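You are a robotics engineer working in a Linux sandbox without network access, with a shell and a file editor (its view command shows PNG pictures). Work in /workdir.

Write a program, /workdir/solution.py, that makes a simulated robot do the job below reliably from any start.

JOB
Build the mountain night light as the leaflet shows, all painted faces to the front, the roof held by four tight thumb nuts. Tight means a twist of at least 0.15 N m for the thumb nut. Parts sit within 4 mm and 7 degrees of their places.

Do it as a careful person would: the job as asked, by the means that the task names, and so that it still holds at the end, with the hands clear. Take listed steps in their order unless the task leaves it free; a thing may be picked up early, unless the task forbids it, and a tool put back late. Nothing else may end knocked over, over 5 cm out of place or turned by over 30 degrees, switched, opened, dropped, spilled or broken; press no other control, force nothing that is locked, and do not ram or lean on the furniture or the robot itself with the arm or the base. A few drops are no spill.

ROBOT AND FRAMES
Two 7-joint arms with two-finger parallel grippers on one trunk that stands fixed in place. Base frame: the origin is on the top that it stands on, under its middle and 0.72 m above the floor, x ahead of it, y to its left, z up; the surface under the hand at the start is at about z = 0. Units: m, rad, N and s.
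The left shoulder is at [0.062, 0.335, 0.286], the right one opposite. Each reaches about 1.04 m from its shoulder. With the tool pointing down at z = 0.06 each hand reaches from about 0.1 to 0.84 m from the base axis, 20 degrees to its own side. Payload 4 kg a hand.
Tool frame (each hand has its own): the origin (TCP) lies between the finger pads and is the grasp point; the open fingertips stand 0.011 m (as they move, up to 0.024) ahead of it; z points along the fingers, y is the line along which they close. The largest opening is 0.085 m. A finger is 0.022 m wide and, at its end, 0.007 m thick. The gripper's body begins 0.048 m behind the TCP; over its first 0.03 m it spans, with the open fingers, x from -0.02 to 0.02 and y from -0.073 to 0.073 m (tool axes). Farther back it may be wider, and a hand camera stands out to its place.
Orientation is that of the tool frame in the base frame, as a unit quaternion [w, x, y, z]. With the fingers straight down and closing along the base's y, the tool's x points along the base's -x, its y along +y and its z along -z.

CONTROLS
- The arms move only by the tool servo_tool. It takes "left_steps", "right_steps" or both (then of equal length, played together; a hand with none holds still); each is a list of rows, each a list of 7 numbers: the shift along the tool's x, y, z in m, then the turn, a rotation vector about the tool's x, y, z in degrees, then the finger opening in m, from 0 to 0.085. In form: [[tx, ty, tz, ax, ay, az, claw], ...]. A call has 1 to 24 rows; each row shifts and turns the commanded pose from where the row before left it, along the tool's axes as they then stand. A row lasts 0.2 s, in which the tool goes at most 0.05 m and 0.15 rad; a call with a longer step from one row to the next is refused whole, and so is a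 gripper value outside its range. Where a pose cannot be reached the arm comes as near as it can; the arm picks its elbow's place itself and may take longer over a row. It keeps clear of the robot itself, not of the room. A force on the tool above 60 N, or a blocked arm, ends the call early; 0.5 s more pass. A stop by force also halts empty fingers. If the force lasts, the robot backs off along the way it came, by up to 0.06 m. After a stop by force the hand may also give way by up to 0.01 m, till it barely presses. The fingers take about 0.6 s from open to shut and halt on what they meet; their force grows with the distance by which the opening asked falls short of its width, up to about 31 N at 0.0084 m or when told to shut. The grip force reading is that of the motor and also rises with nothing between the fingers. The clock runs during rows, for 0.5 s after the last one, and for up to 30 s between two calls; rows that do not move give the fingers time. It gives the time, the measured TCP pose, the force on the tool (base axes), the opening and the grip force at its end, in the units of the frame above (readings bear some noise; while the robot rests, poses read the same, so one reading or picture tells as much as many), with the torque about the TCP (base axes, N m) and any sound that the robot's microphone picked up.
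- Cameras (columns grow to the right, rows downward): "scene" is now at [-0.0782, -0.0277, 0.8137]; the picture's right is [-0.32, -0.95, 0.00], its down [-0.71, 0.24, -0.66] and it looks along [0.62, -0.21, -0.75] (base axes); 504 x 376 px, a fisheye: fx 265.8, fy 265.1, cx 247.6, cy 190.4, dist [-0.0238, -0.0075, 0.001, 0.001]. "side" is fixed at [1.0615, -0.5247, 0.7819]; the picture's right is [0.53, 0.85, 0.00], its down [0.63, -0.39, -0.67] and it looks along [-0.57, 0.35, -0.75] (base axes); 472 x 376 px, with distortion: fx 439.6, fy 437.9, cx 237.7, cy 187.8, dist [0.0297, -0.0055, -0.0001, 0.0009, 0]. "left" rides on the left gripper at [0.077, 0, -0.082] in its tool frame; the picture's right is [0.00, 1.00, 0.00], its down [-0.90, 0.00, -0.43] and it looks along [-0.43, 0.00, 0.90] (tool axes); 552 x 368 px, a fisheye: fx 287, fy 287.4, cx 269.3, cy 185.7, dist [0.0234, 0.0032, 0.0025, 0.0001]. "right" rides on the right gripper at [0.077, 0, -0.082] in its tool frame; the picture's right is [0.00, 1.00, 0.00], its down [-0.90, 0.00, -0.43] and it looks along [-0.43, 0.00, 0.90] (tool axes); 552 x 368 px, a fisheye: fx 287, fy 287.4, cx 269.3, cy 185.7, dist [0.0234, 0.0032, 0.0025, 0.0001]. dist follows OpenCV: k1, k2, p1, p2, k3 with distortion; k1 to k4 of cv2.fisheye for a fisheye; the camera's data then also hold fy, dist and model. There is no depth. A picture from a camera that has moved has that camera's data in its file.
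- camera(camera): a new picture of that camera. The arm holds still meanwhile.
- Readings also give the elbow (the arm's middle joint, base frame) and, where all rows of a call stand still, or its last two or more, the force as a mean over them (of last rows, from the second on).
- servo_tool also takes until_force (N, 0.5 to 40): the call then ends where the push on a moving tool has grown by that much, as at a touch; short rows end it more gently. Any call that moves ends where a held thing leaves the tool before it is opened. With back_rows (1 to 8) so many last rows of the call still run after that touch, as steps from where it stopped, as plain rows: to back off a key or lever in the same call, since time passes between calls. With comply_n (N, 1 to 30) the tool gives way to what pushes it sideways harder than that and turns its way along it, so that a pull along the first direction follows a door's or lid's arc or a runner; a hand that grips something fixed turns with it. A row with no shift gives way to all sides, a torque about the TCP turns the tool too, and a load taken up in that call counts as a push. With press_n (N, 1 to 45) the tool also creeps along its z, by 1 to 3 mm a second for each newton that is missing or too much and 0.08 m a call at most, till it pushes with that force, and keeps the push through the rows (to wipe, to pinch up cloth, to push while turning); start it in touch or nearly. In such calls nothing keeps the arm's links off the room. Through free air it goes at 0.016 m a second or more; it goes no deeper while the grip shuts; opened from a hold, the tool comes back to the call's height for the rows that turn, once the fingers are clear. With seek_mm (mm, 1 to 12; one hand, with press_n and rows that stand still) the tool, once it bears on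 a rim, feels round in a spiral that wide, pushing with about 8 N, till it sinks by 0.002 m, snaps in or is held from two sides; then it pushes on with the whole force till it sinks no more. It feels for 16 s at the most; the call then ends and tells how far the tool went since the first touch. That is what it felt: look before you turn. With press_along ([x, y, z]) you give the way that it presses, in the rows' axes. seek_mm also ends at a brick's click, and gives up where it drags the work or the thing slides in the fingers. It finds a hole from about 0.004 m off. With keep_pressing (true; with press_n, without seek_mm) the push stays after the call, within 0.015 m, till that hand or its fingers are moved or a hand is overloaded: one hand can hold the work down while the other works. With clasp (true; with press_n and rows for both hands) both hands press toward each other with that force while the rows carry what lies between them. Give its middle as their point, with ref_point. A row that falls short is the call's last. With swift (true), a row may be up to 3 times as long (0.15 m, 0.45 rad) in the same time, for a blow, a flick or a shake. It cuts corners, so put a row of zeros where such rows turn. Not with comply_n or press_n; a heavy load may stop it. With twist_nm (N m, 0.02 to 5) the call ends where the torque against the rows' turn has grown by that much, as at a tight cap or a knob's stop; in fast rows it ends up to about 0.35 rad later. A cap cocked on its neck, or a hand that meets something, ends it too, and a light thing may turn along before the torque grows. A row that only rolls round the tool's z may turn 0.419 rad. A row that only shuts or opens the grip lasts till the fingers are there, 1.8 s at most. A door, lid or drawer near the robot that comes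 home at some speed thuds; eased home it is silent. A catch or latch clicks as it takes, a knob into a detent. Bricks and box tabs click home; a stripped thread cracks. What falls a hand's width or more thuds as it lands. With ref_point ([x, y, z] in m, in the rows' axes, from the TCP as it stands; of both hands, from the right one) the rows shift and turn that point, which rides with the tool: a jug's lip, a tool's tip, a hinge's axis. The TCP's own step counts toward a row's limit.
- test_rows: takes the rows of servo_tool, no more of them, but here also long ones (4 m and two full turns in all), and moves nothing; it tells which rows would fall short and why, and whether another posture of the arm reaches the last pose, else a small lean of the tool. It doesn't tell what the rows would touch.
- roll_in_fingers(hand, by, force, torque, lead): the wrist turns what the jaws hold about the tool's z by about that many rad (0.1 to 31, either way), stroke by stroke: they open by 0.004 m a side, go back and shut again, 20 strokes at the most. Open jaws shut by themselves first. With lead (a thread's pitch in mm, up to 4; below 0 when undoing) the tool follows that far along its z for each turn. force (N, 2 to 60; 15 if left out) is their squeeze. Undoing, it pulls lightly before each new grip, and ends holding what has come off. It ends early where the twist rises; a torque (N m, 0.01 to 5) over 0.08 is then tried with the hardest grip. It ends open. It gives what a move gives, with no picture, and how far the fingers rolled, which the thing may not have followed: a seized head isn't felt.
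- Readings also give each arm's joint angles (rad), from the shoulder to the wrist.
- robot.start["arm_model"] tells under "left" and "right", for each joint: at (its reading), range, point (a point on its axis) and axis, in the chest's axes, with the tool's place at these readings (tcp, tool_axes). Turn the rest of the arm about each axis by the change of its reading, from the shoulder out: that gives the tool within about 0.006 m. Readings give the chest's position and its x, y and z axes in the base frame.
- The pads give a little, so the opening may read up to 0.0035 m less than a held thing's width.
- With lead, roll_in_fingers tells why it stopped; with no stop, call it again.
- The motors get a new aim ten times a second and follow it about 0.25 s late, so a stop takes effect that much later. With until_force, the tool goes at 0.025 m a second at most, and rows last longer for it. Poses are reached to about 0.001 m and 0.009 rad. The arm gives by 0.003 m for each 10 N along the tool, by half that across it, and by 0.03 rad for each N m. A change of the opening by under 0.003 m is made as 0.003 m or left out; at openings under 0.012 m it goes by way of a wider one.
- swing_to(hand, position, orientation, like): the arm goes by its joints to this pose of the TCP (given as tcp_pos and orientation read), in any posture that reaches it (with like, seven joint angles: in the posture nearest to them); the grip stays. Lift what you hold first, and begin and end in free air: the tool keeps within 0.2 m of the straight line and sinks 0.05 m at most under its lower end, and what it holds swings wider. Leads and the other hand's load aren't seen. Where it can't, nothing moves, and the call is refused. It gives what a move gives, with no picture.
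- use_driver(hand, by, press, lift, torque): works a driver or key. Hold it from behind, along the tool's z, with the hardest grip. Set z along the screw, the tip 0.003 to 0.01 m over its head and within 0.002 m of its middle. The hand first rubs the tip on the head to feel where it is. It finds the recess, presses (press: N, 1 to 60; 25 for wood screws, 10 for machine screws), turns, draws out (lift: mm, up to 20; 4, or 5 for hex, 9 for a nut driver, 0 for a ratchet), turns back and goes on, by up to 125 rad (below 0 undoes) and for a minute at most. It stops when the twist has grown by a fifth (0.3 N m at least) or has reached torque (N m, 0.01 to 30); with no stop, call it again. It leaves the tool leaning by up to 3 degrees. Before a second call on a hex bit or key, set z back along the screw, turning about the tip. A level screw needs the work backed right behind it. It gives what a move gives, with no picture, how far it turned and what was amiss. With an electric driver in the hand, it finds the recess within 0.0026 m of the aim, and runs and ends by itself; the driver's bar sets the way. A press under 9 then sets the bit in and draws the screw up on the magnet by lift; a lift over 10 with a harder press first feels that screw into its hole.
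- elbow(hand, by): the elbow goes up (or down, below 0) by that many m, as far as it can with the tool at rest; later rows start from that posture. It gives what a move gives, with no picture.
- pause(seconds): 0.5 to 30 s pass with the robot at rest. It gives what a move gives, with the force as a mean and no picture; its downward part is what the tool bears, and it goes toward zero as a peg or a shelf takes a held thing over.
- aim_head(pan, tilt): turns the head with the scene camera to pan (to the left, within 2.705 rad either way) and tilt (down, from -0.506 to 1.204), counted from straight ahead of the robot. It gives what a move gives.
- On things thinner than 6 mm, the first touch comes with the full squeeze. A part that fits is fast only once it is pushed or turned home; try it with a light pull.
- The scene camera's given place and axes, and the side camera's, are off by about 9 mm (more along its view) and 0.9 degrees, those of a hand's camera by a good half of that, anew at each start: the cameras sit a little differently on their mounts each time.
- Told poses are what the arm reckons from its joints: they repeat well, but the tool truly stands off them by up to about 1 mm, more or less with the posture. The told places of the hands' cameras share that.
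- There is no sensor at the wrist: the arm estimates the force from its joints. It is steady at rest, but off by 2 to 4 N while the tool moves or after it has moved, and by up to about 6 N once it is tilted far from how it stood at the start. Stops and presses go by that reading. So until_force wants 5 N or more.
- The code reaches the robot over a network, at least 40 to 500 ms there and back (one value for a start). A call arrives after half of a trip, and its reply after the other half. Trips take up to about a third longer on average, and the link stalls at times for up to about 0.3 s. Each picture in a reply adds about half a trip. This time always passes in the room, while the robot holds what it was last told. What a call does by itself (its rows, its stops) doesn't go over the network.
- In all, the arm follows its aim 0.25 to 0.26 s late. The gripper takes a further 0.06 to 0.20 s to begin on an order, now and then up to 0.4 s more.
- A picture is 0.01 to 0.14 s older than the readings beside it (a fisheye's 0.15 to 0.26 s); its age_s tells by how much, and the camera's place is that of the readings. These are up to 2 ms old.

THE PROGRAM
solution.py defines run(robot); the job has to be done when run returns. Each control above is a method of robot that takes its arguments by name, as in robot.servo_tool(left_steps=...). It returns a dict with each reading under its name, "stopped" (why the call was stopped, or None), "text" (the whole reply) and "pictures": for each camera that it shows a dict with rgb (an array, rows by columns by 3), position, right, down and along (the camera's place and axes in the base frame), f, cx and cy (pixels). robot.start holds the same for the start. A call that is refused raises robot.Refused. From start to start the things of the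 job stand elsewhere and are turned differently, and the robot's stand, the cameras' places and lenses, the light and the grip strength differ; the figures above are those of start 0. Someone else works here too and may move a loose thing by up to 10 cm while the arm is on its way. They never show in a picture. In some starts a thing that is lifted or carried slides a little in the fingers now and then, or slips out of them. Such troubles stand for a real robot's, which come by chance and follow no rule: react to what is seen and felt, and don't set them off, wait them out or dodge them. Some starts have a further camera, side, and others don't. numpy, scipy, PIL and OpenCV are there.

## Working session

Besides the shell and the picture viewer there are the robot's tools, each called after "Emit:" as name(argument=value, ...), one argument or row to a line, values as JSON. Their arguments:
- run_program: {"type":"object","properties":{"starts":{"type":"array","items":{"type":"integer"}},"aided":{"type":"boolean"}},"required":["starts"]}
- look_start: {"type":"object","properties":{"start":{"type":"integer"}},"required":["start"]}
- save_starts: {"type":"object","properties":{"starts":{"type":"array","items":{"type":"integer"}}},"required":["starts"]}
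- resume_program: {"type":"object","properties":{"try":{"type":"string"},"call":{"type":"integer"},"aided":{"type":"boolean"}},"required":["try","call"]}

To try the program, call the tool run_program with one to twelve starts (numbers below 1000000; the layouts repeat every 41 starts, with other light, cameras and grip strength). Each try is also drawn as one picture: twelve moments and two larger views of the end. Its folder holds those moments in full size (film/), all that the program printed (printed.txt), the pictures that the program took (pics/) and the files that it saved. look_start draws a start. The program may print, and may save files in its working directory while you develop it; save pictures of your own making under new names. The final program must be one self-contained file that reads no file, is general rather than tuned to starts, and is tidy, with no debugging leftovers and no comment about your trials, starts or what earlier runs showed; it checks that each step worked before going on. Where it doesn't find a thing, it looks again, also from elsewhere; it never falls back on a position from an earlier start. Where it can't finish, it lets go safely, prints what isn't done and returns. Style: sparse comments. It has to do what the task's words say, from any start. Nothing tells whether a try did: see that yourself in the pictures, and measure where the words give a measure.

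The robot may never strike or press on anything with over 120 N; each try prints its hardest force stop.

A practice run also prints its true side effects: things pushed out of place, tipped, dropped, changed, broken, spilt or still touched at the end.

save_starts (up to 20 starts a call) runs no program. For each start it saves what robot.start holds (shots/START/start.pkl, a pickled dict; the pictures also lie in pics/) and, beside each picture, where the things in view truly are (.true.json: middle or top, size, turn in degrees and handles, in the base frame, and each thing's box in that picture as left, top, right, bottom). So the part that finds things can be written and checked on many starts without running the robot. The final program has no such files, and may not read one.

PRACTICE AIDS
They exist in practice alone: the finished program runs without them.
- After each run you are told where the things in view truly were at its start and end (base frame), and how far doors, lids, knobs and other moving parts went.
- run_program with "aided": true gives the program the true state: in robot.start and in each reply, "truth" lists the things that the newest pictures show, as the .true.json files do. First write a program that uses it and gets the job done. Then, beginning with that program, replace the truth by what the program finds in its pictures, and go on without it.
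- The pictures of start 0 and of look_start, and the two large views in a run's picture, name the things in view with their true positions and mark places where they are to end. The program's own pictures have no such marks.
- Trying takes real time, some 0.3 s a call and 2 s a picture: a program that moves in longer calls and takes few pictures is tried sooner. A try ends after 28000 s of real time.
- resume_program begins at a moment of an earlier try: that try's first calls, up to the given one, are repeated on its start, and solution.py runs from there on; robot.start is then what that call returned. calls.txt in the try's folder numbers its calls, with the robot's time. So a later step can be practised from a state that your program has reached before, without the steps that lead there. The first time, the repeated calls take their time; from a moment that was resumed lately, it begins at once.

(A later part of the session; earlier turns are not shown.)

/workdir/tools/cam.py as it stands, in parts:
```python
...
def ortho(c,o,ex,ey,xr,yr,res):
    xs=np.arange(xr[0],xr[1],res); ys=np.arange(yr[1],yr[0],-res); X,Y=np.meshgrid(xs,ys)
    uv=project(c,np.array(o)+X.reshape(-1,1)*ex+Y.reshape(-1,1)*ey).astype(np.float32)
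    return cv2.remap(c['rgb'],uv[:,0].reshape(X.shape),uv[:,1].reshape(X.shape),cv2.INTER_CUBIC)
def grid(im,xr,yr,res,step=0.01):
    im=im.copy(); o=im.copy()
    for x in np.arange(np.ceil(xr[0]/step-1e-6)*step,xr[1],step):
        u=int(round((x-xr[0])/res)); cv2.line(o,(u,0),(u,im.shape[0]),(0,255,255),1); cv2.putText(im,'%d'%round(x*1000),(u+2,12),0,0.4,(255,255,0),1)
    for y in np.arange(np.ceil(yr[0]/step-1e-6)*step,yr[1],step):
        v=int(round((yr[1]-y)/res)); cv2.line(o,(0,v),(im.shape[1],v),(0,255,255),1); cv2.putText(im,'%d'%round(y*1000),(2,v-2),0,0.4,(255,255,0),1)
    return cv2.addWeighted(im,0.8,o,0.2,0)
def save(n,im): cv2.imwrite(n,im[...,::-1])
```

Emit:
run_program(
  starts=[0],
)

```text
start 0: the program ran to its end; ended at 112 s after 108 calls; force stops 0; side effects: none; picture: runs/004_start0/film.png
truly, at the start (base frame, m): night light base middle [0.512, -0.171, 0.079], turned 3.0 degrees; title plate middle [0.277, -0.301, 0.022], turned 3.0 degrees; tent figure middle [0.517, -0.297, 0.029], turned 3.0 degrees; pine figure middle [0.459, -0.3, 0.035], turned 3.0 degrees; cabin figure middle [0.577, -0.295, 0.03], turned 3.0 degrees; forest panel middle [0.276, -0.264, 0.037], turned 3.0 degrees; hill panel middle [0.274, -0.227, 0.042], turned 3.0 degrees; mountain panel middle [0.272, -0.19, 0.054], turned 3.0 degrees; sky panel middle [0.271, -0.153, 0.063], turned 3.0 degrees; side screen middle [0.269, -0.114, 0.063], turned 3.0 degrees; side screen middle [0.267, -0.075, 0.063], turned 3.0 degrees; light bar middle [0.507, -0.056, 0.021], turned 3.0 degrees; night light roof middle [0.729, -0.104, 0.034], turned 3.0 degrees; corner pillar middle [0.664, -0.221, 0.058], turned 3.0 degrees; corner pillar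 middle [0.712, -0.219, 0.058], turned 3.0 degrees; corner pillar middle [0.76, -0.217, 0.058], turned 3.0 degrees
truly, at the end (base frame, m): night light base middle [0.512, -0.171, 0.079], turned 3.0 degrees; title plate middle [0.277, -0.301, 0.022], turned 3.0 degrees; tent figure middle [0.517, -0.297, 0.029], turned 3.0 degrees; pine figure middle [0.459, -0.3, 0.035], turned 3.0 degrees; cabin figure middle [0.577, -0.295, 0.03], turned 3.0 degrees; forest panel middle [0.276, -0.264, 0.037], turned 3.0 degrees; hill panel middle [0.274, -0.227, 0.042], turned 3.0 degrees; mountain panel middle [0.272, -0.19, 0.054], turned 3.0 degrees; sky panel middle [0.271, -0.153, 0.063], turned 3.0 degrees; side screen middle [0.269, -0.114, 0.063], turned 3.0 degrees; side screen middle [0.267, -0.075, 0.063], turned 3.0 degrees; light bar middle [0.507, -0.056, 0.021], turned 3.0 degrees; night light roof middle [0.729, -0.104, 0.034], turned 3.0 degrees; corner pillar middle [0.664, -0.221, 0.058], turned 3.0 degrees; corner pillar middle [0.712, -0.219, 0.058], turned 3.0 degrees; corner pillar middle [0.76, -0.217, 0.058], turned 3.0 degrees
to [ 450.5 -150.2  300.3] [ 0.11  0.23 -0.11] [-0.127  0.417 -0.824  1.494  0.305  1.367 -0.719] [ 0.5 -0.9 -1.2] 104.4
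right go [ 0.45 -0.15  0.3 ] err [-0.9  0.1  0.1] ang [-0.11 -0.23  0.34] q [-0.126  0.41  -0.827  1.504  0.309  1.358 -0.716] F [ 0.4 -0.6 -1.1] w 0.0301 t 105.2 []
goto [ 449.2 -150.   300.1] [-0.11 -0.23  0.34] [-0.126  0.41  -0.827  1.504  0.309  1.358 -0.716] [ 0.6 -0.7 -1.1] 106.3
right go [ 0.45 -0.15  0.3 ] err [ 0.3 -0.4 -0.6] ang [ 0.11  0.34 -0.11] q [-0.127  0.419 -0.824  1.497  0.305  1.363 -0.719] F [ 1.  -0.9 -0.1] w 0.0301 t 107.0 []
goto [ 450.3 -150.3  299.5] [ 0.11  0.23 -0.11] [-0.126  0.417 -0.824  1.497  0.305  1.363 -0.719] [ 1.  -0.8  0. ] 108.1
right go [ 0.45 -0.15  0.3 ] err [0.5 0.7 0.2] ang [-0.11 -0.23 -0.11] q [-0.122  0.414 -0.822  1.499  0.309  1.36  -0.724] F [ 0.6 -1.2  0.5] w 0.0301 t 108.9 []
goto [ 450.5 -149.5  300.2] [-0.11 -0.23 -0.11] [-0.122  0.414 -0.824  1.499  0.309  1.36  -0.724] [ 0.8 -1.2  0.8] 109.9
right go [ 0.45 -0.15  0.3 ] err [-0.3 -0.4  0.3] ang [ 0.11  0.23 -0.11] q [-0.127  0.415 -0.824  1.497  0.304  1.365 -0.717] F [ 0.4 -1.   1. ] w 0.0301 t 110.7 []
goto [ 449.6 -150.2  300.1] [0.11 0.34 0.  ] [-0.126  0.415 -0.824  1.497  0.304  1.365 -0.719] [ 0.3 -0.9  0.8] 111.8
t: 111.8
left_tcp_pos: [0.4576, -0.0295, 0.4603]
left_orientation: [0.303, 0.632, 0.645, -0.305]
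left_wrist_force: [0.9, 0.7, -0.5]
left_mean force: [0.94, 0.72, -0.48]
left_torque: [-0.31, 0.25, -0.38]
left_gripper_width: 0.0851
left_grasp_force: 0.1
left_joint angles: [0.11, 1.41, -2.819, 1.443, 1.607, 1.936, 3.061]
left_elbow: [0.4742, 0.3019, 0.3549]
right_tcp_pos: [0.4496, -0.1502, 0.3001]
right_orientation: [-0.001, 1.0, 0.0, -0.003]
right_wrist_force: [0.3, -0.9, 0.8]
right_mean force: [0.37, -0.87, 0.89]
right_torque: [0.31, 0.1, -0.03]
right_gripper_width: 0.0301
right_grasp_force: 0.0
right_joint angles: [-0.126, 0.415, -0.824, 1.497, 0.304, 1.365, -0.719]
right_elbow: [0.2232, -0.358, 0.6732]
chest position: [-0.0001, -0.0001, 0.2857]
chest axes: [[1.0, 0.0, 0.0], [0.0, 1.0, 0.0], [0.0, 0.0, 1.0]]
head pan, tilt: [-0.326, 0.853]
{'stopped': None, 'text': 'right hand would fall short: row 1 (row 1: joint 4 at its end (1 is at the shoulder); short by 0.354 m and 0.0 rad; no clear posture reaches the last pose from here)', 'right hand would fall short': 'row 1 (row 1: joint 4 at its end (1 is at the shoulder); short by 0.354 m and 0.0 rad; no clear posture reaches the last pose from here)', 'pictures': {}}
```

```bash
cd /workdir; grep -v "^right go" runs/004_start0/printed.txt | head -60 | cut -c1-170; python3 - <<'E'
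import sys; sys.path.insert(0,'tools')
from cam import *
from scipy.spatial.transform import Rotation as Rot
S=pickle.load(open('runs/004_start0/shots.pkl','rb'))
ims=[]
for tag,c,q in S:
    if tag not in('hand0_0.085','hand0_0.02','hand90_0.085','hand90_0.02','hand-90_0','hand-90_0.02'): continue
    print(tag,q['right_tcp_pos'],q['right_gripper_width'],c['position'].round(3))
    p=np.array(q['right_tcp_pos'])
    xr,yr=(-0.1,0.12),(-0.04,0.24)
    ims.append(grid(ortho(c,p,np.array([1,0,0]),np.array([0,0,1]),xr,yr,0.00035),xr,yr,0.00035,0.02))
save('view/a.png',np.vstack([np.hstack(ims[:3]),np.hstack(ims[3:])]))
E
```

```text
left go [0.42 0.25 0.42] err [0.  0.3 0. ] ang [-0.11 -0.11  0.11] q [-0.009  0.143 -0.269  1.347  0.035  1.655  2.887] F [-0.2 -2.1 -1. ] w 0.0851 t 1.9 []
[-0.276  0.339 -0.86   1.398  0.26   1.52  -0.569]
[-0.56   0.817 -2.018  1.333  0.838  2.054  3.058]
[[-2.77555756e-17  1.00000000e+00 -1.11022302e-16]
 [ 6.01160358e-01 -2.77555756e-17 -7.99128416e-01]
 [-7.99128416e-01 -1.11022302e-16 -6.01160358e-01]]
left go [ 0.46   -0.0418  0.4622] err [-2.4  11.82 -1.84] ang [2.05 0.69 0.83] q [ 0.112  1.41  -2.82   1.442  1.609  1.937  3.063] F [ 1.1  0.3 -0.3] w 0.0851 t 14.0 []
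start [ 449.6 -150.   299.8] [0.11 0.11 0.  ] [-0.131  0.417 -0.833  1.501  0.309  1.363 -0.723] [ 0.6 -1.6  0.8] 62.1
pause [ 450.  -150.   299.5] [0.11 0.23 0.  ] [-0.131  0.419 -0.833  1.499  0.309  1.363 -0.723] [ 1.  -1.6  0.6] 63.2
pause [ 450.  -150.   299.5] [0.11 0.11 0.  ] [-0.131  0.419 -0.833  1.499  0.309  1.363 -0.723] [ 1.1 -1.7  0.4] 64.2
pause [ 450.  -150.   299.5] [0.11 0.11 0.  ] [-0.131  0.419 -0.833  1.499  0.309  1.363 -0.723] [ 1.  -1.8  0.5] 65.3
zero [ 450.  -150.   299.5] [0.11 0.11 0.  ] [-0.131  0.419 -0.833  1.499  0.309  1.363 -0.723] [ 1.  -1.8  0.5] 66.0
zero [ 450.  -150.   299.5] [0.11 0.11 0.  ] [-0.131  0.419 -0.833  1.499  0.309  1.363 -0.723] [ 1.1 -1.6  0.4] 66.8
zero [ 450.  -150.   299.5] [0.11 0.11 0.  ] [-0.131  0.419 -0.833  1.499  0.309  1.363 -0.723] [ 1.2 -1.9  0.5] 67.6
zero [ 450.  -150.   299.5] [0.11 0.11 0.  ] [-0.131  0.419 -0.833  1.499  0.309  1.363 -0.723] [ 1.1 -1.7  0.4] 68.3
x+.3 [ 450.  -150.   299.5] [0.11 0.11 0.  ] [-0.131  0.419 -0.833  1.499  0.309  1.363 -0.723] [ 1.2 -1.7  0.4] 69.1
x+.3 [ 450.  -150.   299.5] [0.11 0.11 0.  ] [-0.131  0.419 -0.833  1.499  0.309  1.363 -0.723] [ 1.1 -1.8  0.4] 69.9
x+.3 [ 450.  -150.   299.5] [0.11 0.11 0.  ] [-0.131  0.419 -0.833  1.499  0.309  1.363 -0.723] [ 1.  -1.7  0.4] 70.6
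x+.3 [ 451.2 -149.2  299.5] [0.11 0.23 0.  ] [-0.127  0.422 -0.831  1.494  0.311  1.365 -0.724] [ 1.1 -2.1 -0.1] 71.4
x+.3 [ 451.2 -149.3  299.5] [0.11 0.11 0.  ] [-0.127  0.421 -0.831  1.494  0.311  1.365 -0.724] [ 1.2 -2.2 -0.1] 72.2
x+.3 [ 451.2 -149.3  299.5] [0.11 0.11 0.  ] [-0.127  0.421 -0.831  1.494  0.311  1.365 -0.724] [ 1.1 -2.1 -0.1] 72.9
x-.3 [ 451.2 -149.3  299.5] [0.11 0.11 0.  ] [-0.127  0.421 -0.831  1.494  0.311  1.365 -0.724] [ 1.2 -2.  -0.2] 73.7
x-.3 [ 451.2 -149.3  299.5] [0.11 0.11 0.  ] [-0.127  0.421 -0.831  1.494  0.311  1.365 -0.724] [ 1.3 -2.1 -0.2] 74.5
x-.3 [ 451.2 -149.3  299.5] [0.11 0.11 0.  ] [-0.127  0.421 -0.831  1.494  0.311  1.365 -0.724] [ 1.1 -2.1 -0.1] 75.2
x-.3 [ 449.8 -150.1  299.4] [0.11 0.11 0.  ] [-0.131  0.417 -0.833  1.499  0.309  1.361 -0.723] [ 1.5 -2.   0.1] 76.0
x-.3 [ 449.8 -150.   299.5] [0.11 0.11 0.  ] [-0.131  0.417 -0.833  1.499  0.309  1.363 -0.723] [ 1.7 -2.   0.2] 76.8
x-.3 [ 449.8 -150.   299.4] [0.11 0.11 0.  ] [-0.131  0.417 -0.833  1.499  0.309  1.363 -0.723] [ 1.6 -2.   0.1] 77.5
y+1 [ 449.7 -151.1  299.4] [0.11 0.23 0.  ] [-0.134  0.417 -0.833  1.503  0.307  1.361 -0.721] [ 1.9 -2.   0.2] 78.3
y+1 [ 449.7 -151.   299.6] [0.11 0.11 0.  ] [-0.133  0.415 -0.833  1.501  0.307  1.361 -0.721] [ 1.9 -2.   0.1] 79.1
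y+1 [ 450.  -152.8  299.4] [0.11 0.11 0.  ] [-0.138  0.415 -0.831  1.503  0.307  1.361 -0.716] [ 1.3 -1.7  0.2] 79.9
y+1 [ 449.7 -153.6  299.8] [0.11 0.23 0.  ] [-0.141  0.414 -0.833  1.504  0.305  1.361 -0.714] [ 1.4 -1.8  0.4] 80.6
y+1 [ 449.6 -154.6  300.1] [0.11 0.11 0.  ] [-0.143  0.412 -0.833  1.506  0.304  1.361 -0.71 ] [ 1.7 -1.6  0.6] 81.4
y+1 [ 450.2 -155.9  300.1] [0.11 0.11 0.  ] [-0.147  0.412 -0.831  1.504  0.304  1.361 -0.707] [ 1.6 -1.3  0.3] 82.2
y-1 [ 449.6 -154.7  300. ] [0.11 0.11 0.  ] [-0.143  0.412 -0.831  1.506  0.304  1.361 -0.71 ] [ 1.6 -1.7  0.5] 82.9
y-1 [ 449.7 -153.5  300. ] [0.11 0.11 0.  ] [-0.14   0.414 -0.831  1.503  0.305  1.361 -0.712] [ 1.4 -1.9  0.7] 83.7
y-1 [ 450.1 -152.9  300. ] [0.11 0.23 0.  ] [-0.136  0.415 -0.831  1.501  0.305  1.363 -0.716] [ 1.5 -1.9  0.5] 84.5
y-1 [ 449.2 -151.5  299.8] [0.11 0.23 0.  ] [-0.133  0.414 -0.831  1.501  0.305  1.361 -0.719] [ 1.1 -1.8  1. ] 85.2
y-1 [ 449.7 -150.3  299.7] [0.11 0.11 0.  ] [-0.131  0.415 -0.829  1.499  0.307  1.363 -0.721] [ 0.8 -2.2  0.7] 86.0
y-1 [ 450.1 -149.5  299.9] [0.11 0.11 0.  ] [-0.127  0.417 -0.829  1.497  0.307  1.363 -0.723] [ 0.7 -2.4  0.8] 86.8
z+5 [ 450.3 -149.2  295.2] [0.11 0.11 0.  ] [-0.126  0.421 -0.826  1.508  0.311  1.351 -0.726] [ 1.2 -2.1  0.9] 87.5
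z+5 [ 449.8 -149.5  289.8] [0.11 0.23 0.  ] [-0.124  0.424 -0.822  1.522  0.312  1.335 -0.728] [ 1.6 -2.   1.2] 88.3
z+5 [ 450.  -149.4  284.2] [0.11 0.23 0.  ] [-0.124  0.429 -0.82   1.534  0.316  1.319 -0.731] [ 1.7 -1.5  1.7] 89.1
z+5 [ 450.  -149.3  280. ] [0.11 0.23 0.  ] [-0.122  0.431 -0.817  1.545  0.318  1.307 -0.735] [ 1.1 -2.   2.1] 89.8
z+5 [ 449.7 -149.3  274.1] [0.11 0.23 0.  ] [-0.12   0.436 -0.813  1.557  0.321  1.292 -0.737] [ 1.  -2.2  1.6] 90.6
z+5 [ 449.9 -149.5  270.1] [0.11 0.11 0.  ] [-0.119  0.44  -0.812  1.567  0.325  1.278 -0.74 ] [ 1.1 -2.   2.1] 91.4
z-10 [ 449.7 -149.6  279.9] [0.11 0.11 0.  ] [-0.12   0.428 -0.813  1.548  0.316  1.304 -0.731] [ 0.  -2.1  0.5] 93.0
z-10 [ 449.6 -149.3  289.9] [0.11 0.11 0.  ] [-0.134  0.428 -0.84   1.522  0.319  1.337 -0.735] [ 0.9 -0.8  1.1] 94.5
z-10 [ 449.5 -149.9  300.1] [0.11 0.11 0.  ] [-0.134  0.419 -0.84   1.499  0.311  1.365 -0.726] [ 0.2 -1.6  0.3] 96.1
z+10 uf [ 449.8 -149.5  289.5] [0.11 0.23 0.  ] [-0.131  0.428 -0.833  1.522  0.318  1.335 -0.733] [-1.  -1.2  1. ] 97.7
z+10 uf [ 450.4 -149.3  279.7] [0.11 0.23 0.  ] [-0.127  0.435 -0.827  1.545  0.325  1.307 -0.738] [-0.1 -1.4  0.6] 99.2
z+10 uf [ 450.1 -149.5  270.4] [0.11 0.23 0.  ] [-0.124  0.442 -0.82   1.566  0.33   1.279 -0.745] [-0.5 -1.  -0.5] 100.8
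goto [ 449.3 -149.8  299.3] [-0.11 -0.23 -0.11] [-0.126  0.41  -0.826  1.506  0.309  1.356 -0.724] [-0.3 -1.  -1.3] 102.6
goto [ 450.5 -150.2  300.3] [ 0.11  0.23 -0.11] [-0.127  0.417 -0.824  1.494  0.305  1.367 -0.719] [ 0.5 -0.9 -1.2] 104.4
goto [ 449.2 -150.   300.1] [-0.11 -0.23  0.34] [-0.126  0.41  -0.827  1.504  0.309  1.358 -0.716] [ 0.6 -0.7 -1.1] 106.3
goto [ 450.3 -150.3  299.5] [ 0.11  0.23 -0.11] [-0.126  0.417 -0.824  1.497  0.305  1.363 -0.719] [ 1.  -0.8  0. ] 108.1
goto [ 450.5 -149.5  300.2] [-0.11 -0.23 -0.11] [-0.122  0.414 -0.824  1.499  0.309  1.36  -0.724] [ 0.8 -1.2  0.8] 109.9
goto [ 449.6 -150.2  300.1] [0.11 0.34 0.  ] [-0.126  0.415 -0.824  1.497  0.304  1.365 -0.719] [ 0.3 -0.9  0.8] 111.8
t: 111.8
left_tcp_pos: [0.4576, -0.0295, 0.4603]
left_orientation: [0.303, 0.632, 0.645, -0.305]
hand0_0.085 [0.4496, -0.1497, 0.3596] 0.0851 [0.456 0.082 0.452]
hand0_0.02 [0.4504, -0.1504, 0.3605] 0.0196 [0.456 0.082 0.452]
hand90_0.085 [0.4494, -0.1497, 0.3602] 0.0851 [0.456 0.082 0.452]
hand90_0.02 [0.4507, -0.1499, 0.3603] 0.02 [0.456 0.082 0.452]
hand-90_0.02 [0.4499, -0.1504, 0.3604] 0.0196 [0.456 0.082 0.452]
hand-90_0 [0.4501, -0.1496, 0.3602] 0.0 [0.456 0.082 0.452]
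```

View /workdir/view/a.png

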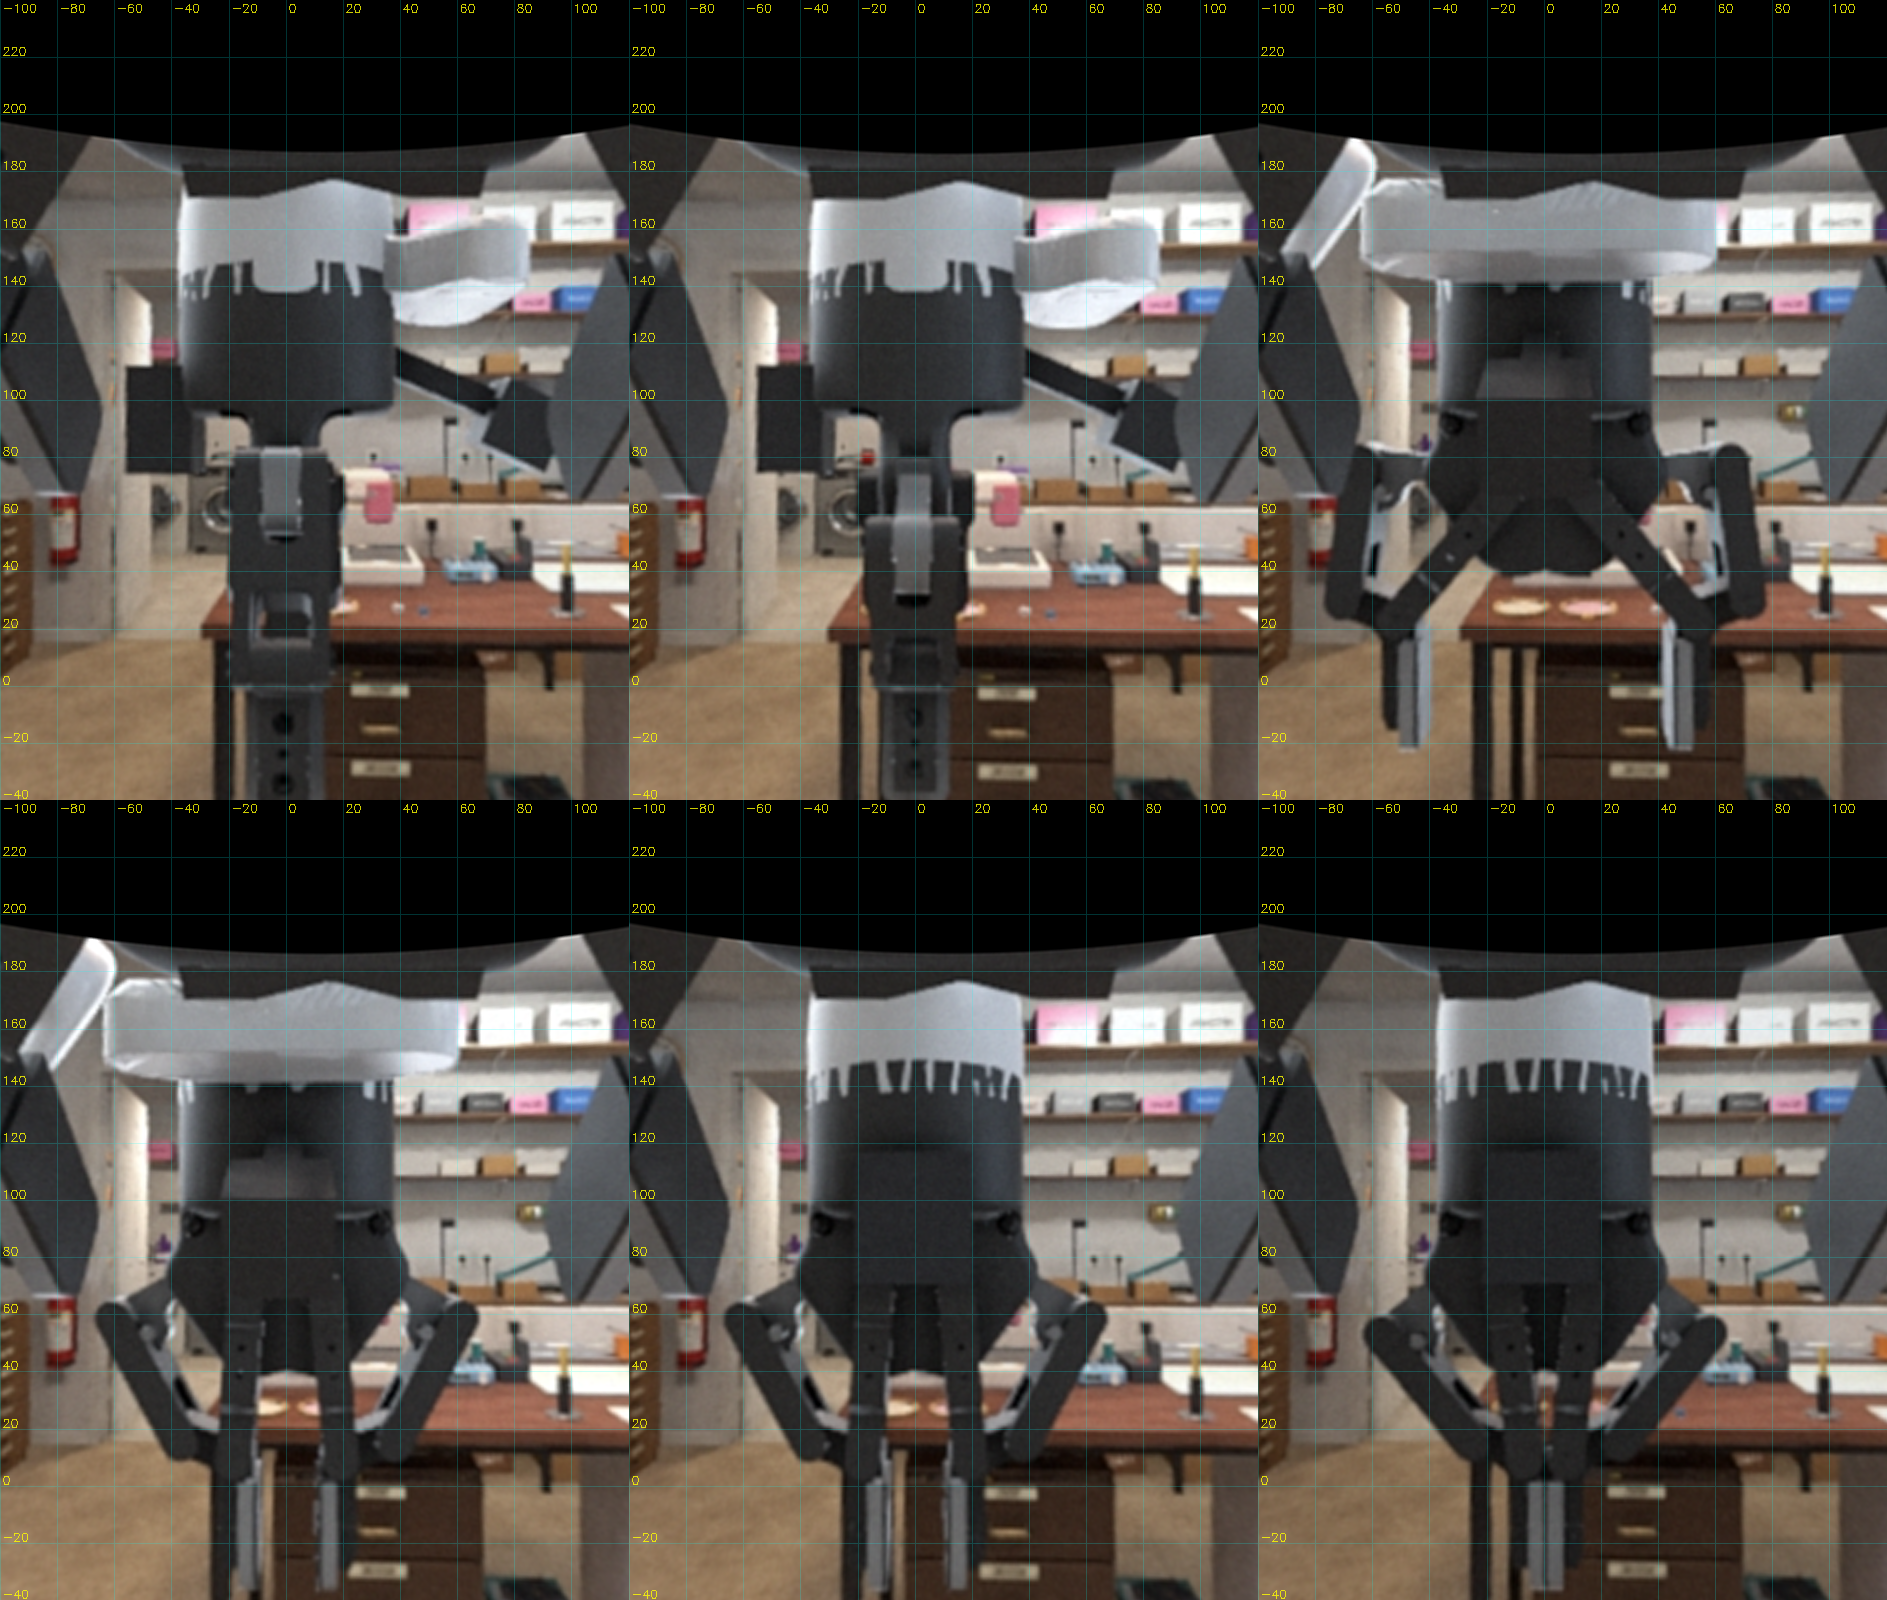

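```bash
cd /workdir
cat > src/explore_lib.py <<'E'
import numpy as np, pickle, time, os
from scipy.spatial.transform import Rotation as Rot
def quat_mat(q): return Rot.from_quat([q[1],q[2],q[3],q[0]]).as_matrix()
def rz(a): return Rot.from_euler('z',a,degrees=True).as_matrix()
def rx(a): return Rot.from_euler('x',a,degrees=True).as_matrix()
def ry(a): return Rot.from_euler('y',a,degrees=True).as_matrix()
DOWN=np.diag([1.,-1,-1])
CAM=np.array([0.077,0,-0.082])
class Hand:
    def __init__(s,robot,name):
        s.robot,s.name=robot,name; s.take(robot.start); s.claw=0.085; s.sync()
    def sync(s): s.cp,s.cR=s.p.copy(),s.R.copy(); s.n=0
    def take(s,r):
        s.r=r; n=s.name
        s.p=np.array(r[n+'_tcp_pos']); s.R=quat_mat(r[n+'_orientation']); s.q=np.array(r[n+'_joint angles'])
        s.F=np.array(r[n+'_wrist_force']); s.w=r[n+'_gripper_width']
    def settle(s):
        s.take(s.robot.pause(seconds=0.5)); s.n+=1; g=1/min(s.n,5)
        e=s.p-s.cp; s.cp=s.cp+g*e; er=Rot.from_matrix(s.R@s.cR.T).as_rotvec(); s.cR=Rot.from_rotvec(g*er).as_matrix()@s.cR
        print('  settle',(e*1000).round(2),np.degrees(er).round(2),s.F,s.w)
    def rows(s,p,R,claw,step=0.04,turn=0.14):
        p0,R0=s.cp,s.cR
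        rv=Rot.from_matrix(R0.T@R).as_rotvec()
        n=max(1,int(np.ceil(max(np.linalg.norm(p-p0)/step,np.linalg.norm(rv)/turn))))
        out=[]
        for i in range(n):
            Ri=R0@Rot.from_rotvec(rv*i/n).as_matrix()
            out.append([*map(float,Ri.T@(p-p0)/n),*map(float,np.degrees(rv/n)),float(claw)])
        s.cp,s.cR=p,R
        return out
    def send(s,rows,**k):
        for i in range(0,len(rows),24):
            r=s.robot.servo_tool(**{s.name+'_steps':rows[i:i+24]},**k); s.take(r)
            if r['stopped']: print('STOPPED',r['stopped']); s.sync(); break
        return r
    def go(s,p,R=None,claw=None,step=0.04,**k):
        if claw is not None: s.claw=claw
        R=s.cR if R is None else R; p=np.array(p,float)
        r=s.send(s.rows(p,R,s.claw,step),**k)
        print(s.name,'go',p.round(4),'err',((s.p-p)*1000).round(2),'ang',np.degrees(Rot.from_matrix(s.R@R.T).as_rotvec()).round(2),'q',s.q,'F',s.F,'w',s.w,'t',r['t'])
        if np.linalg.norm(s.p-p)>0.005: s.sync()
        return r
    def roll(s,a):
        n=int(np.ceil(abs(a)/0.4)); s.cR=s.cR@rz(np.degrees(a))
        return s.send([[0,0,0,0,0,float(np.degrees(a/n)),s.claw]]*n)
E
cat src/explore_lib.py > solution.py; cat >> solution.py <<'E'
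def run(robot):
    t0=time.time()
    RK=rz(2.4); oK=np.array([0.512,-0.171,0])
    W=lambda *p:oK+RK@np.array(p,float)
    H=Hand(robot,'right'); L=Hand(robot,'left')
    shots=[]
    def snap(tag,cam='right'):
        H.settle(); q=dict(H.r); q.pop('truth',None)
        r=robot.camera(camera=cam); shots.append((tag,r['pictures'][cam],q)); return r
    L.go([0.35,0.40,0.42])
    H.go(W(0,-0.15,0.30))
    H.roll(np.sign(H.q[6])*np.pi); print(H.q)
    def view(tag,target,yaw,pitch,dist,via=None):
        R=rz(yaw)@ry(pitch)@DOWN
        al=R@np.array([-0.4304,0,0.9026]); p=np.array(target)-al*dist-R@CAM
        if via: 
            H.go([*H.cp[:2],via]); H.go(W(p[0],p[1],via),RK@R)
        H.go(W(*p),RK@R); snap(tag)
    B=(0,0,0.034)
    for yaw,pitch,dist in [(0,0,0.33),(0,0,0.255),(0,-25,0.25),(45,-20,0.25),(90,-10,0.25),(90,0,0.33),(135,-20,0.25),(45,0,0.26),(-45,-20,0.25),(-90,-10,0.25),(-90,0,0.33),(-90,20,0.30)]:
        view('base',B,yaw,pitch,dist)
    view('rack',(-0.24,-0.09,0.03),-90,15,0.19,0.22)
    view('rack',(-0.24,-0.03,0.06),-90,15,0.2)
    view('rack',(-0.24,0.03,0.08),-90,15,0.2)
    view('rack',(-0.24,-0.02,0.04),-90,-10,0.24)
    view('figs',(0,-0.127,0.03),-90,20,0.2,0.22)
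    view('nuts',(0.2,-0.1,0.02),-90,20,0.22,0.22)
    view('nuts',(0.2,-0.12,0.02),-90,-20,0.17,0.22)
    view('roof',(0.22,0.057,0.025),-90,-20,0.2,0.22)
    view('roof',(0.22,0.057,0.025),0,-20,0.2,0.22)
    view('roof',(0.2,0.057,0.025),60,10,0.2,0.22)
    view('nuts',(0.2,-0.1,0.02),0,-20,0.22,0.22)
    view('figs',(0,-0.127,0.03),0,-20,0.2,0.22)
    view('bar',(0,0.115,0.03),0,-20,0.2,0.22)
    view('bar',(0,0.1,0.03),90,0,0.22,0.22)
    view('rack',(-0.24,0.09,0.06),90,15,0.22,0.24)
    view('rack',(-0.24,0.0,0.03),90,-20,0.26)
    view('rack',(-0.24,0.0,0.03),0,0,0.26)
    view('rack',(-0.24,-0.08,0.03),0,0,0.22)
    pickle.dump(shots,open('shots.pkl','wb'))
    print('real',time.time()-t0)
E
```

```text
(no output)
```

Emit:
run_program(
  starts=[0],
)

```text
start 0: the program ran to its end; ended at 144 s after 117 calls; force stops 0; side effects: none; picture: runs/005_start0/film.png
truly, at the start (base frame, m): night light base middle [0.512, -0.171, 0.079], turned 3.0 degrees; title plate middle [0.277, -0.301, 0.022], turned 3.0 degrees; tent figure middle [0.517, -0.297, 0.029], turned 3.0 degrees; pine figure middle [0.459, -0.3, 0.035], turned 3.0 degrees; cabin figure middle [0.577, -0.295, 0.03], turned 3.0 degrees; forest panel middle [0.276, -0.264, 0.037], turned 3.0 degrees; hill panel middle [0.274, -0.227, 0.042], turned 3.0 degrees; mountain panel middle [0.272, -0.19, 0.054], turned 3.0 degrees; sky panel middle [0.271, -0.153, 0.063], turned 3.0 degrees; side screen middle [0.269, -0.114, 0.063], turned 3.0 degrees; side screen middle [0.267, -0.075, 0.063], turned 3.0 degrees; light bar middle [0.507, -0.056, 0.021], turned 3.0 degrees; night light roof middle [0.729, -0.104, 0.034], turned 3.0 degrees; corner pillar middle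 [0.664, -0.221, 0.058], turned 3.0 degrees; corner pillar middle [0.712, -0.219, 0.058], turned 3.0 degrees; corner pillar middle [0.76, -0.217, 0.058], turned 3.0 degrees
truly, at the end (base frame, m): night light base middle [0.512, -0.171, 0.079], turned 3.0 degrees; title plate middle [0.277, -0.301, 0.022], turned 3.0 degrees; tent figure middle [0.517, -0.297, 0.029], turned 3.0 degrees; pine figure middle [0.459, -0.3, 0.035], turned 3.0 degrees; cabin figure middle [0.577, -0.295, 0.03], turned 3.0 degrees; forest panel middle [0.276, -0.264, 0.037], turned 3.0 degrees; hill panel middle [0.274, -0.227, 0.042], turned 3.0 degrees; mountain panel middle [0.272, -0.19, 0.054], turned 3.0 degrees; sky panel middle [0.271, -0.153, 0.063], turned 3.0 degrees; side screen middle [0.269, -0.114, 0.063], turned 3.0 degrees; side screen middle [0.267, -0.075, 0.063], turned 3.0 degrees; light bar middle [0.507, -0.056, 0.021], turned 3.0 degrees; night light roof middle [0.729, -0.104, 0.034], turned 3.0 degrees; corner pillar middle [0.664, -0.221, 0.058], turned 3.0 degrees; corner pillar middle [0.712, -0.219, 0.058], turned 3.0 degrees; corner pillar middle [0.76, -0.217, 0.058], turned 3.0 degrees
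92  -0.2988  0.22  ] err [0.16 0.77 0.8 ] ang [-0.08 -0.15 -0.05] q [-0.574  0.269 -0.798  2.014  0.417  0.623 -0.435] F [ 0.  -1.1  1.8] w 0.0851 t 114.8
right go [ 0.482  -0.0572  0.22  ] err [-0.04  0.05 -0.6 ] ang [ 0.05 -0.03 -0.06] q [ 0.234  0.449 -0.661  1.756  0.689  0.876 -1.185] F [-0.5 -0.2  1.8] w 0.0851 t 117.5
right go [ 0.482  -0.0572  0.1257] err [-0.14 -0.65  0.12] ang [ 0.05 -0.03 -0.06] q [ 0.333  0.581 -0.527  1.892  0.911  0.658 -1.431] F [ 0.  -0.9  0.3] w 0.0851 t 118.7
  settle [-0.24 -0.75  0.02] [ 0.05 -0.03 -0.06] [ 0.1 -1.3 -0.3] 0.0851
right go [ 0.482  -0.0574  0.22  ] err [-0.16  1.   -0.5 ] ang [-0.08 -0.03 -0.06] q [ 0.239  0.449 -0.654  1.754  0.686  0.876 -1.183] F [-0.2 -1.1  0.5] w 0.0851 t 121.8
right go [ 0.5071 -0.0534  0.22  ] err [ 0.23  0.22 -1.1 ] ang [-0.09  0.4   0.03] q [ 0.03   0.834 -1.094  1.309  0.723  1.421  0.534] F [-0.9  0.1  0.7] w 0.0851 t 124.7
right go [ 0.5071 -0.0534  0.1466] err [-0.17  0.22  0.03] ang [-0.09  0.24 -0.13] q [ 0.028  0.916 -1.052  1.428  0.803  1.269  0.461] F [ 0.1 -1.6  1.4] w 0.0851 t 126.5
  settle [-0.17  0.22  0.03] [-0.09  0.24 -0.13] [ 0.2 -1.8  1.3] 0.0851
right go [ 0.507  -0.0534  0.24  ] err [ 0.17  0.46 -1.2 ] ang [-0.06  0.18 -0.1 ] q [ 0.031  0.819 -1.115  1.269  0.716  1.47   0.541] F [ 1.4 -1.2 -0.1] w 0.0851 t 129.5
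right go [ 0.2665 -0.0439  0.24  ] err [ 0.54 -0.69  0.  ] ang [ 0.05 -0.    0.05] q [ 0.344  0.581 -1.122  1.686  0.559  1.494  0.019] F [ 0.1 -1.2  1.2] w 0.0851 t 131.7
right go [ 0.2665 -0.0439  0.168 ] err [ 0.14  0.01 -0.82] ang [-0.12  0.15  0.03] q [ 0.394  0.686 -1.052  1.803  0.654  1.328 -0.079] F [1.4 0.8 1.4] w 0.0851 t 132.6
  settle [ 0.34 -0.49 -0.82] [0.13 0.08 0.04] [1.6 0.9 1.1] 0.0851
right go [ 0.273  -0.2005  0.1854] err [ 0.58 -0.25  0.59] ang [ 0.05 -0.26  0.02] q [-1.049  0.768 -1.829  2.356  0.661  0.853  0.436] F [-1.3 -1.  -0.2] w 0.0851 t 135.7
  settle [ 0.68 -0.35  0.39] [-0.29 -0.09 -0.03] [-1.4 -0.9  0.2] 0.0851
right go [ 0.3071 -0.1796  0.1827] err [ 0.52 -0.01 -0.18] ang [-0.23  0.22  0.24] q [-0.321  0.281 -1.037  2.143  0.316  0.883 -0.859] F [ 0.1 -2.  -0.5] w 0.0851 t 140.0
  settle [ 0.52 -0.21 -0.18] [-0.23  0.22  0.35] [ 0.1 -2.1 -0.3] 0.0851
right go [ 0.2932 -0.2602  0.1466] err [-0.13 -0.26 -0.27] ang [-0.23  0.22  0.24] q [-0.6    0.258 -1.035  2.334  0.346  0.709 -0.641] F [-0.2 -2.1  0.6] w 0.0851 t 142.6
  settle [-0.03 -0.06 -0.07] [-0.23  0.22  0.35] [-0.4 -2.1  0.6] 0.0851
real 232.54508662223816
```

```bash
cd /workdir; grep settle runs/005_start0/printed.txt | cut -c1-70 | head -14; cat >> tools/cam.py <<'E'
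def sheet(ims,n,out,s=1,labels=None):
    h=max(i.shape[0] for i in ims); w=max(i.shape[1] for i in ims); rows=(len(ims)+n-1)//n
    W=np.zeros((rows*h,n*w,3),np.uint8)
    for k,i in enumerate(ims):
        i=np.ascontiguousarray(i).copy(); cv2.putText(i,str(labels[k] if labels else k),(4,16),0,0.55,(0,255,0),2)
        W[(k//n)*h:(k//n)*h+i.shape[0],(k%n)*w:(k%n)*w+i.shape[1]]=i
    if s!=1: W=cv2.resize(W,None,fx=s,fy=s,interpolation=cv2.INTER_CUBIC if s>1 else cv2.INTER_AREA)
    save(out,W)
E
python3 - <<'E'
import sys; sys.path.insert(0,'tools')
from cam import *
S=pickle.load(open('runs/005_start0/shots.pkl','rb'))
idx=list(range(12,30))
sheet([S[i][1]['rgb'] for i in idx[:12]],3,'view/a.png',1,idx[:12])
E
```

```text
  settle [-0.27 -1.22  0.34] [0.11 0.   0.24] [-1.  -2.2 -0.6] 0.0851
  settle [0.58 1.33 0.44] [ 0.   -0.11 -0.34] [-0.6 -0.6  0.6] 0.0851
  settle [-0.35  0.28 -0.02] [-0.03  0.15 -0.17] [ 0.2 -0.5  1.1] 0.08
  settle [ 0.19 -0.1  -0.55] [-0.21 -0.09  0.08] [-1.1 -0.9  0.9] 0.08
  settle [ 0.12  0.31 -0.58] [-0.02  0.04 -0.04] [ 0.7 -1.  -0.4] 0.08
  settle [-0.28  0.93  0.24] [ 0.16  0.   -0.13] [ 0.  -1.2  0.8] 0.08
  settle [ 0.2   0.09 -0.05] [-0.14  0.19  0.25] [ 1.7 -1.4  0.2] 0.08
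  settle [ 0.17 -0.29  0.12] [ 0.18 -0.42  0.14] [ 0.7 -1.1  0.3] 0.08
  settle [-0.2   0.31 -0.45] [-0.06 -0.14  0.07] [ 0.1 -1.9  0.7] 0.08
  settle [0.38 0.29 0.22] [0.09 0.07 0.2 ] [ 0.6  0.3 -0.1] 0.0851
  settle [-0.42  0.07  0.04] [-0.08  0.08  0.03] [ 1.2 -1.2 -1.1] 0.08
  settle [-0.35  0.54 -0.27] [-0.29 -0.09 -0.03] [ 1.2 -0.5  0.7] 0.08
  settle [-0.34  0.62  0.19] [ 0.13 -0.12 -0.21] [ 1.1 -1.6 -0.5] 0.08
  settle [-0.3   0.76  0.09] [ 0.13 -0.12 -0.21] [ 0.6 -2.3  0.8] 0.08
```

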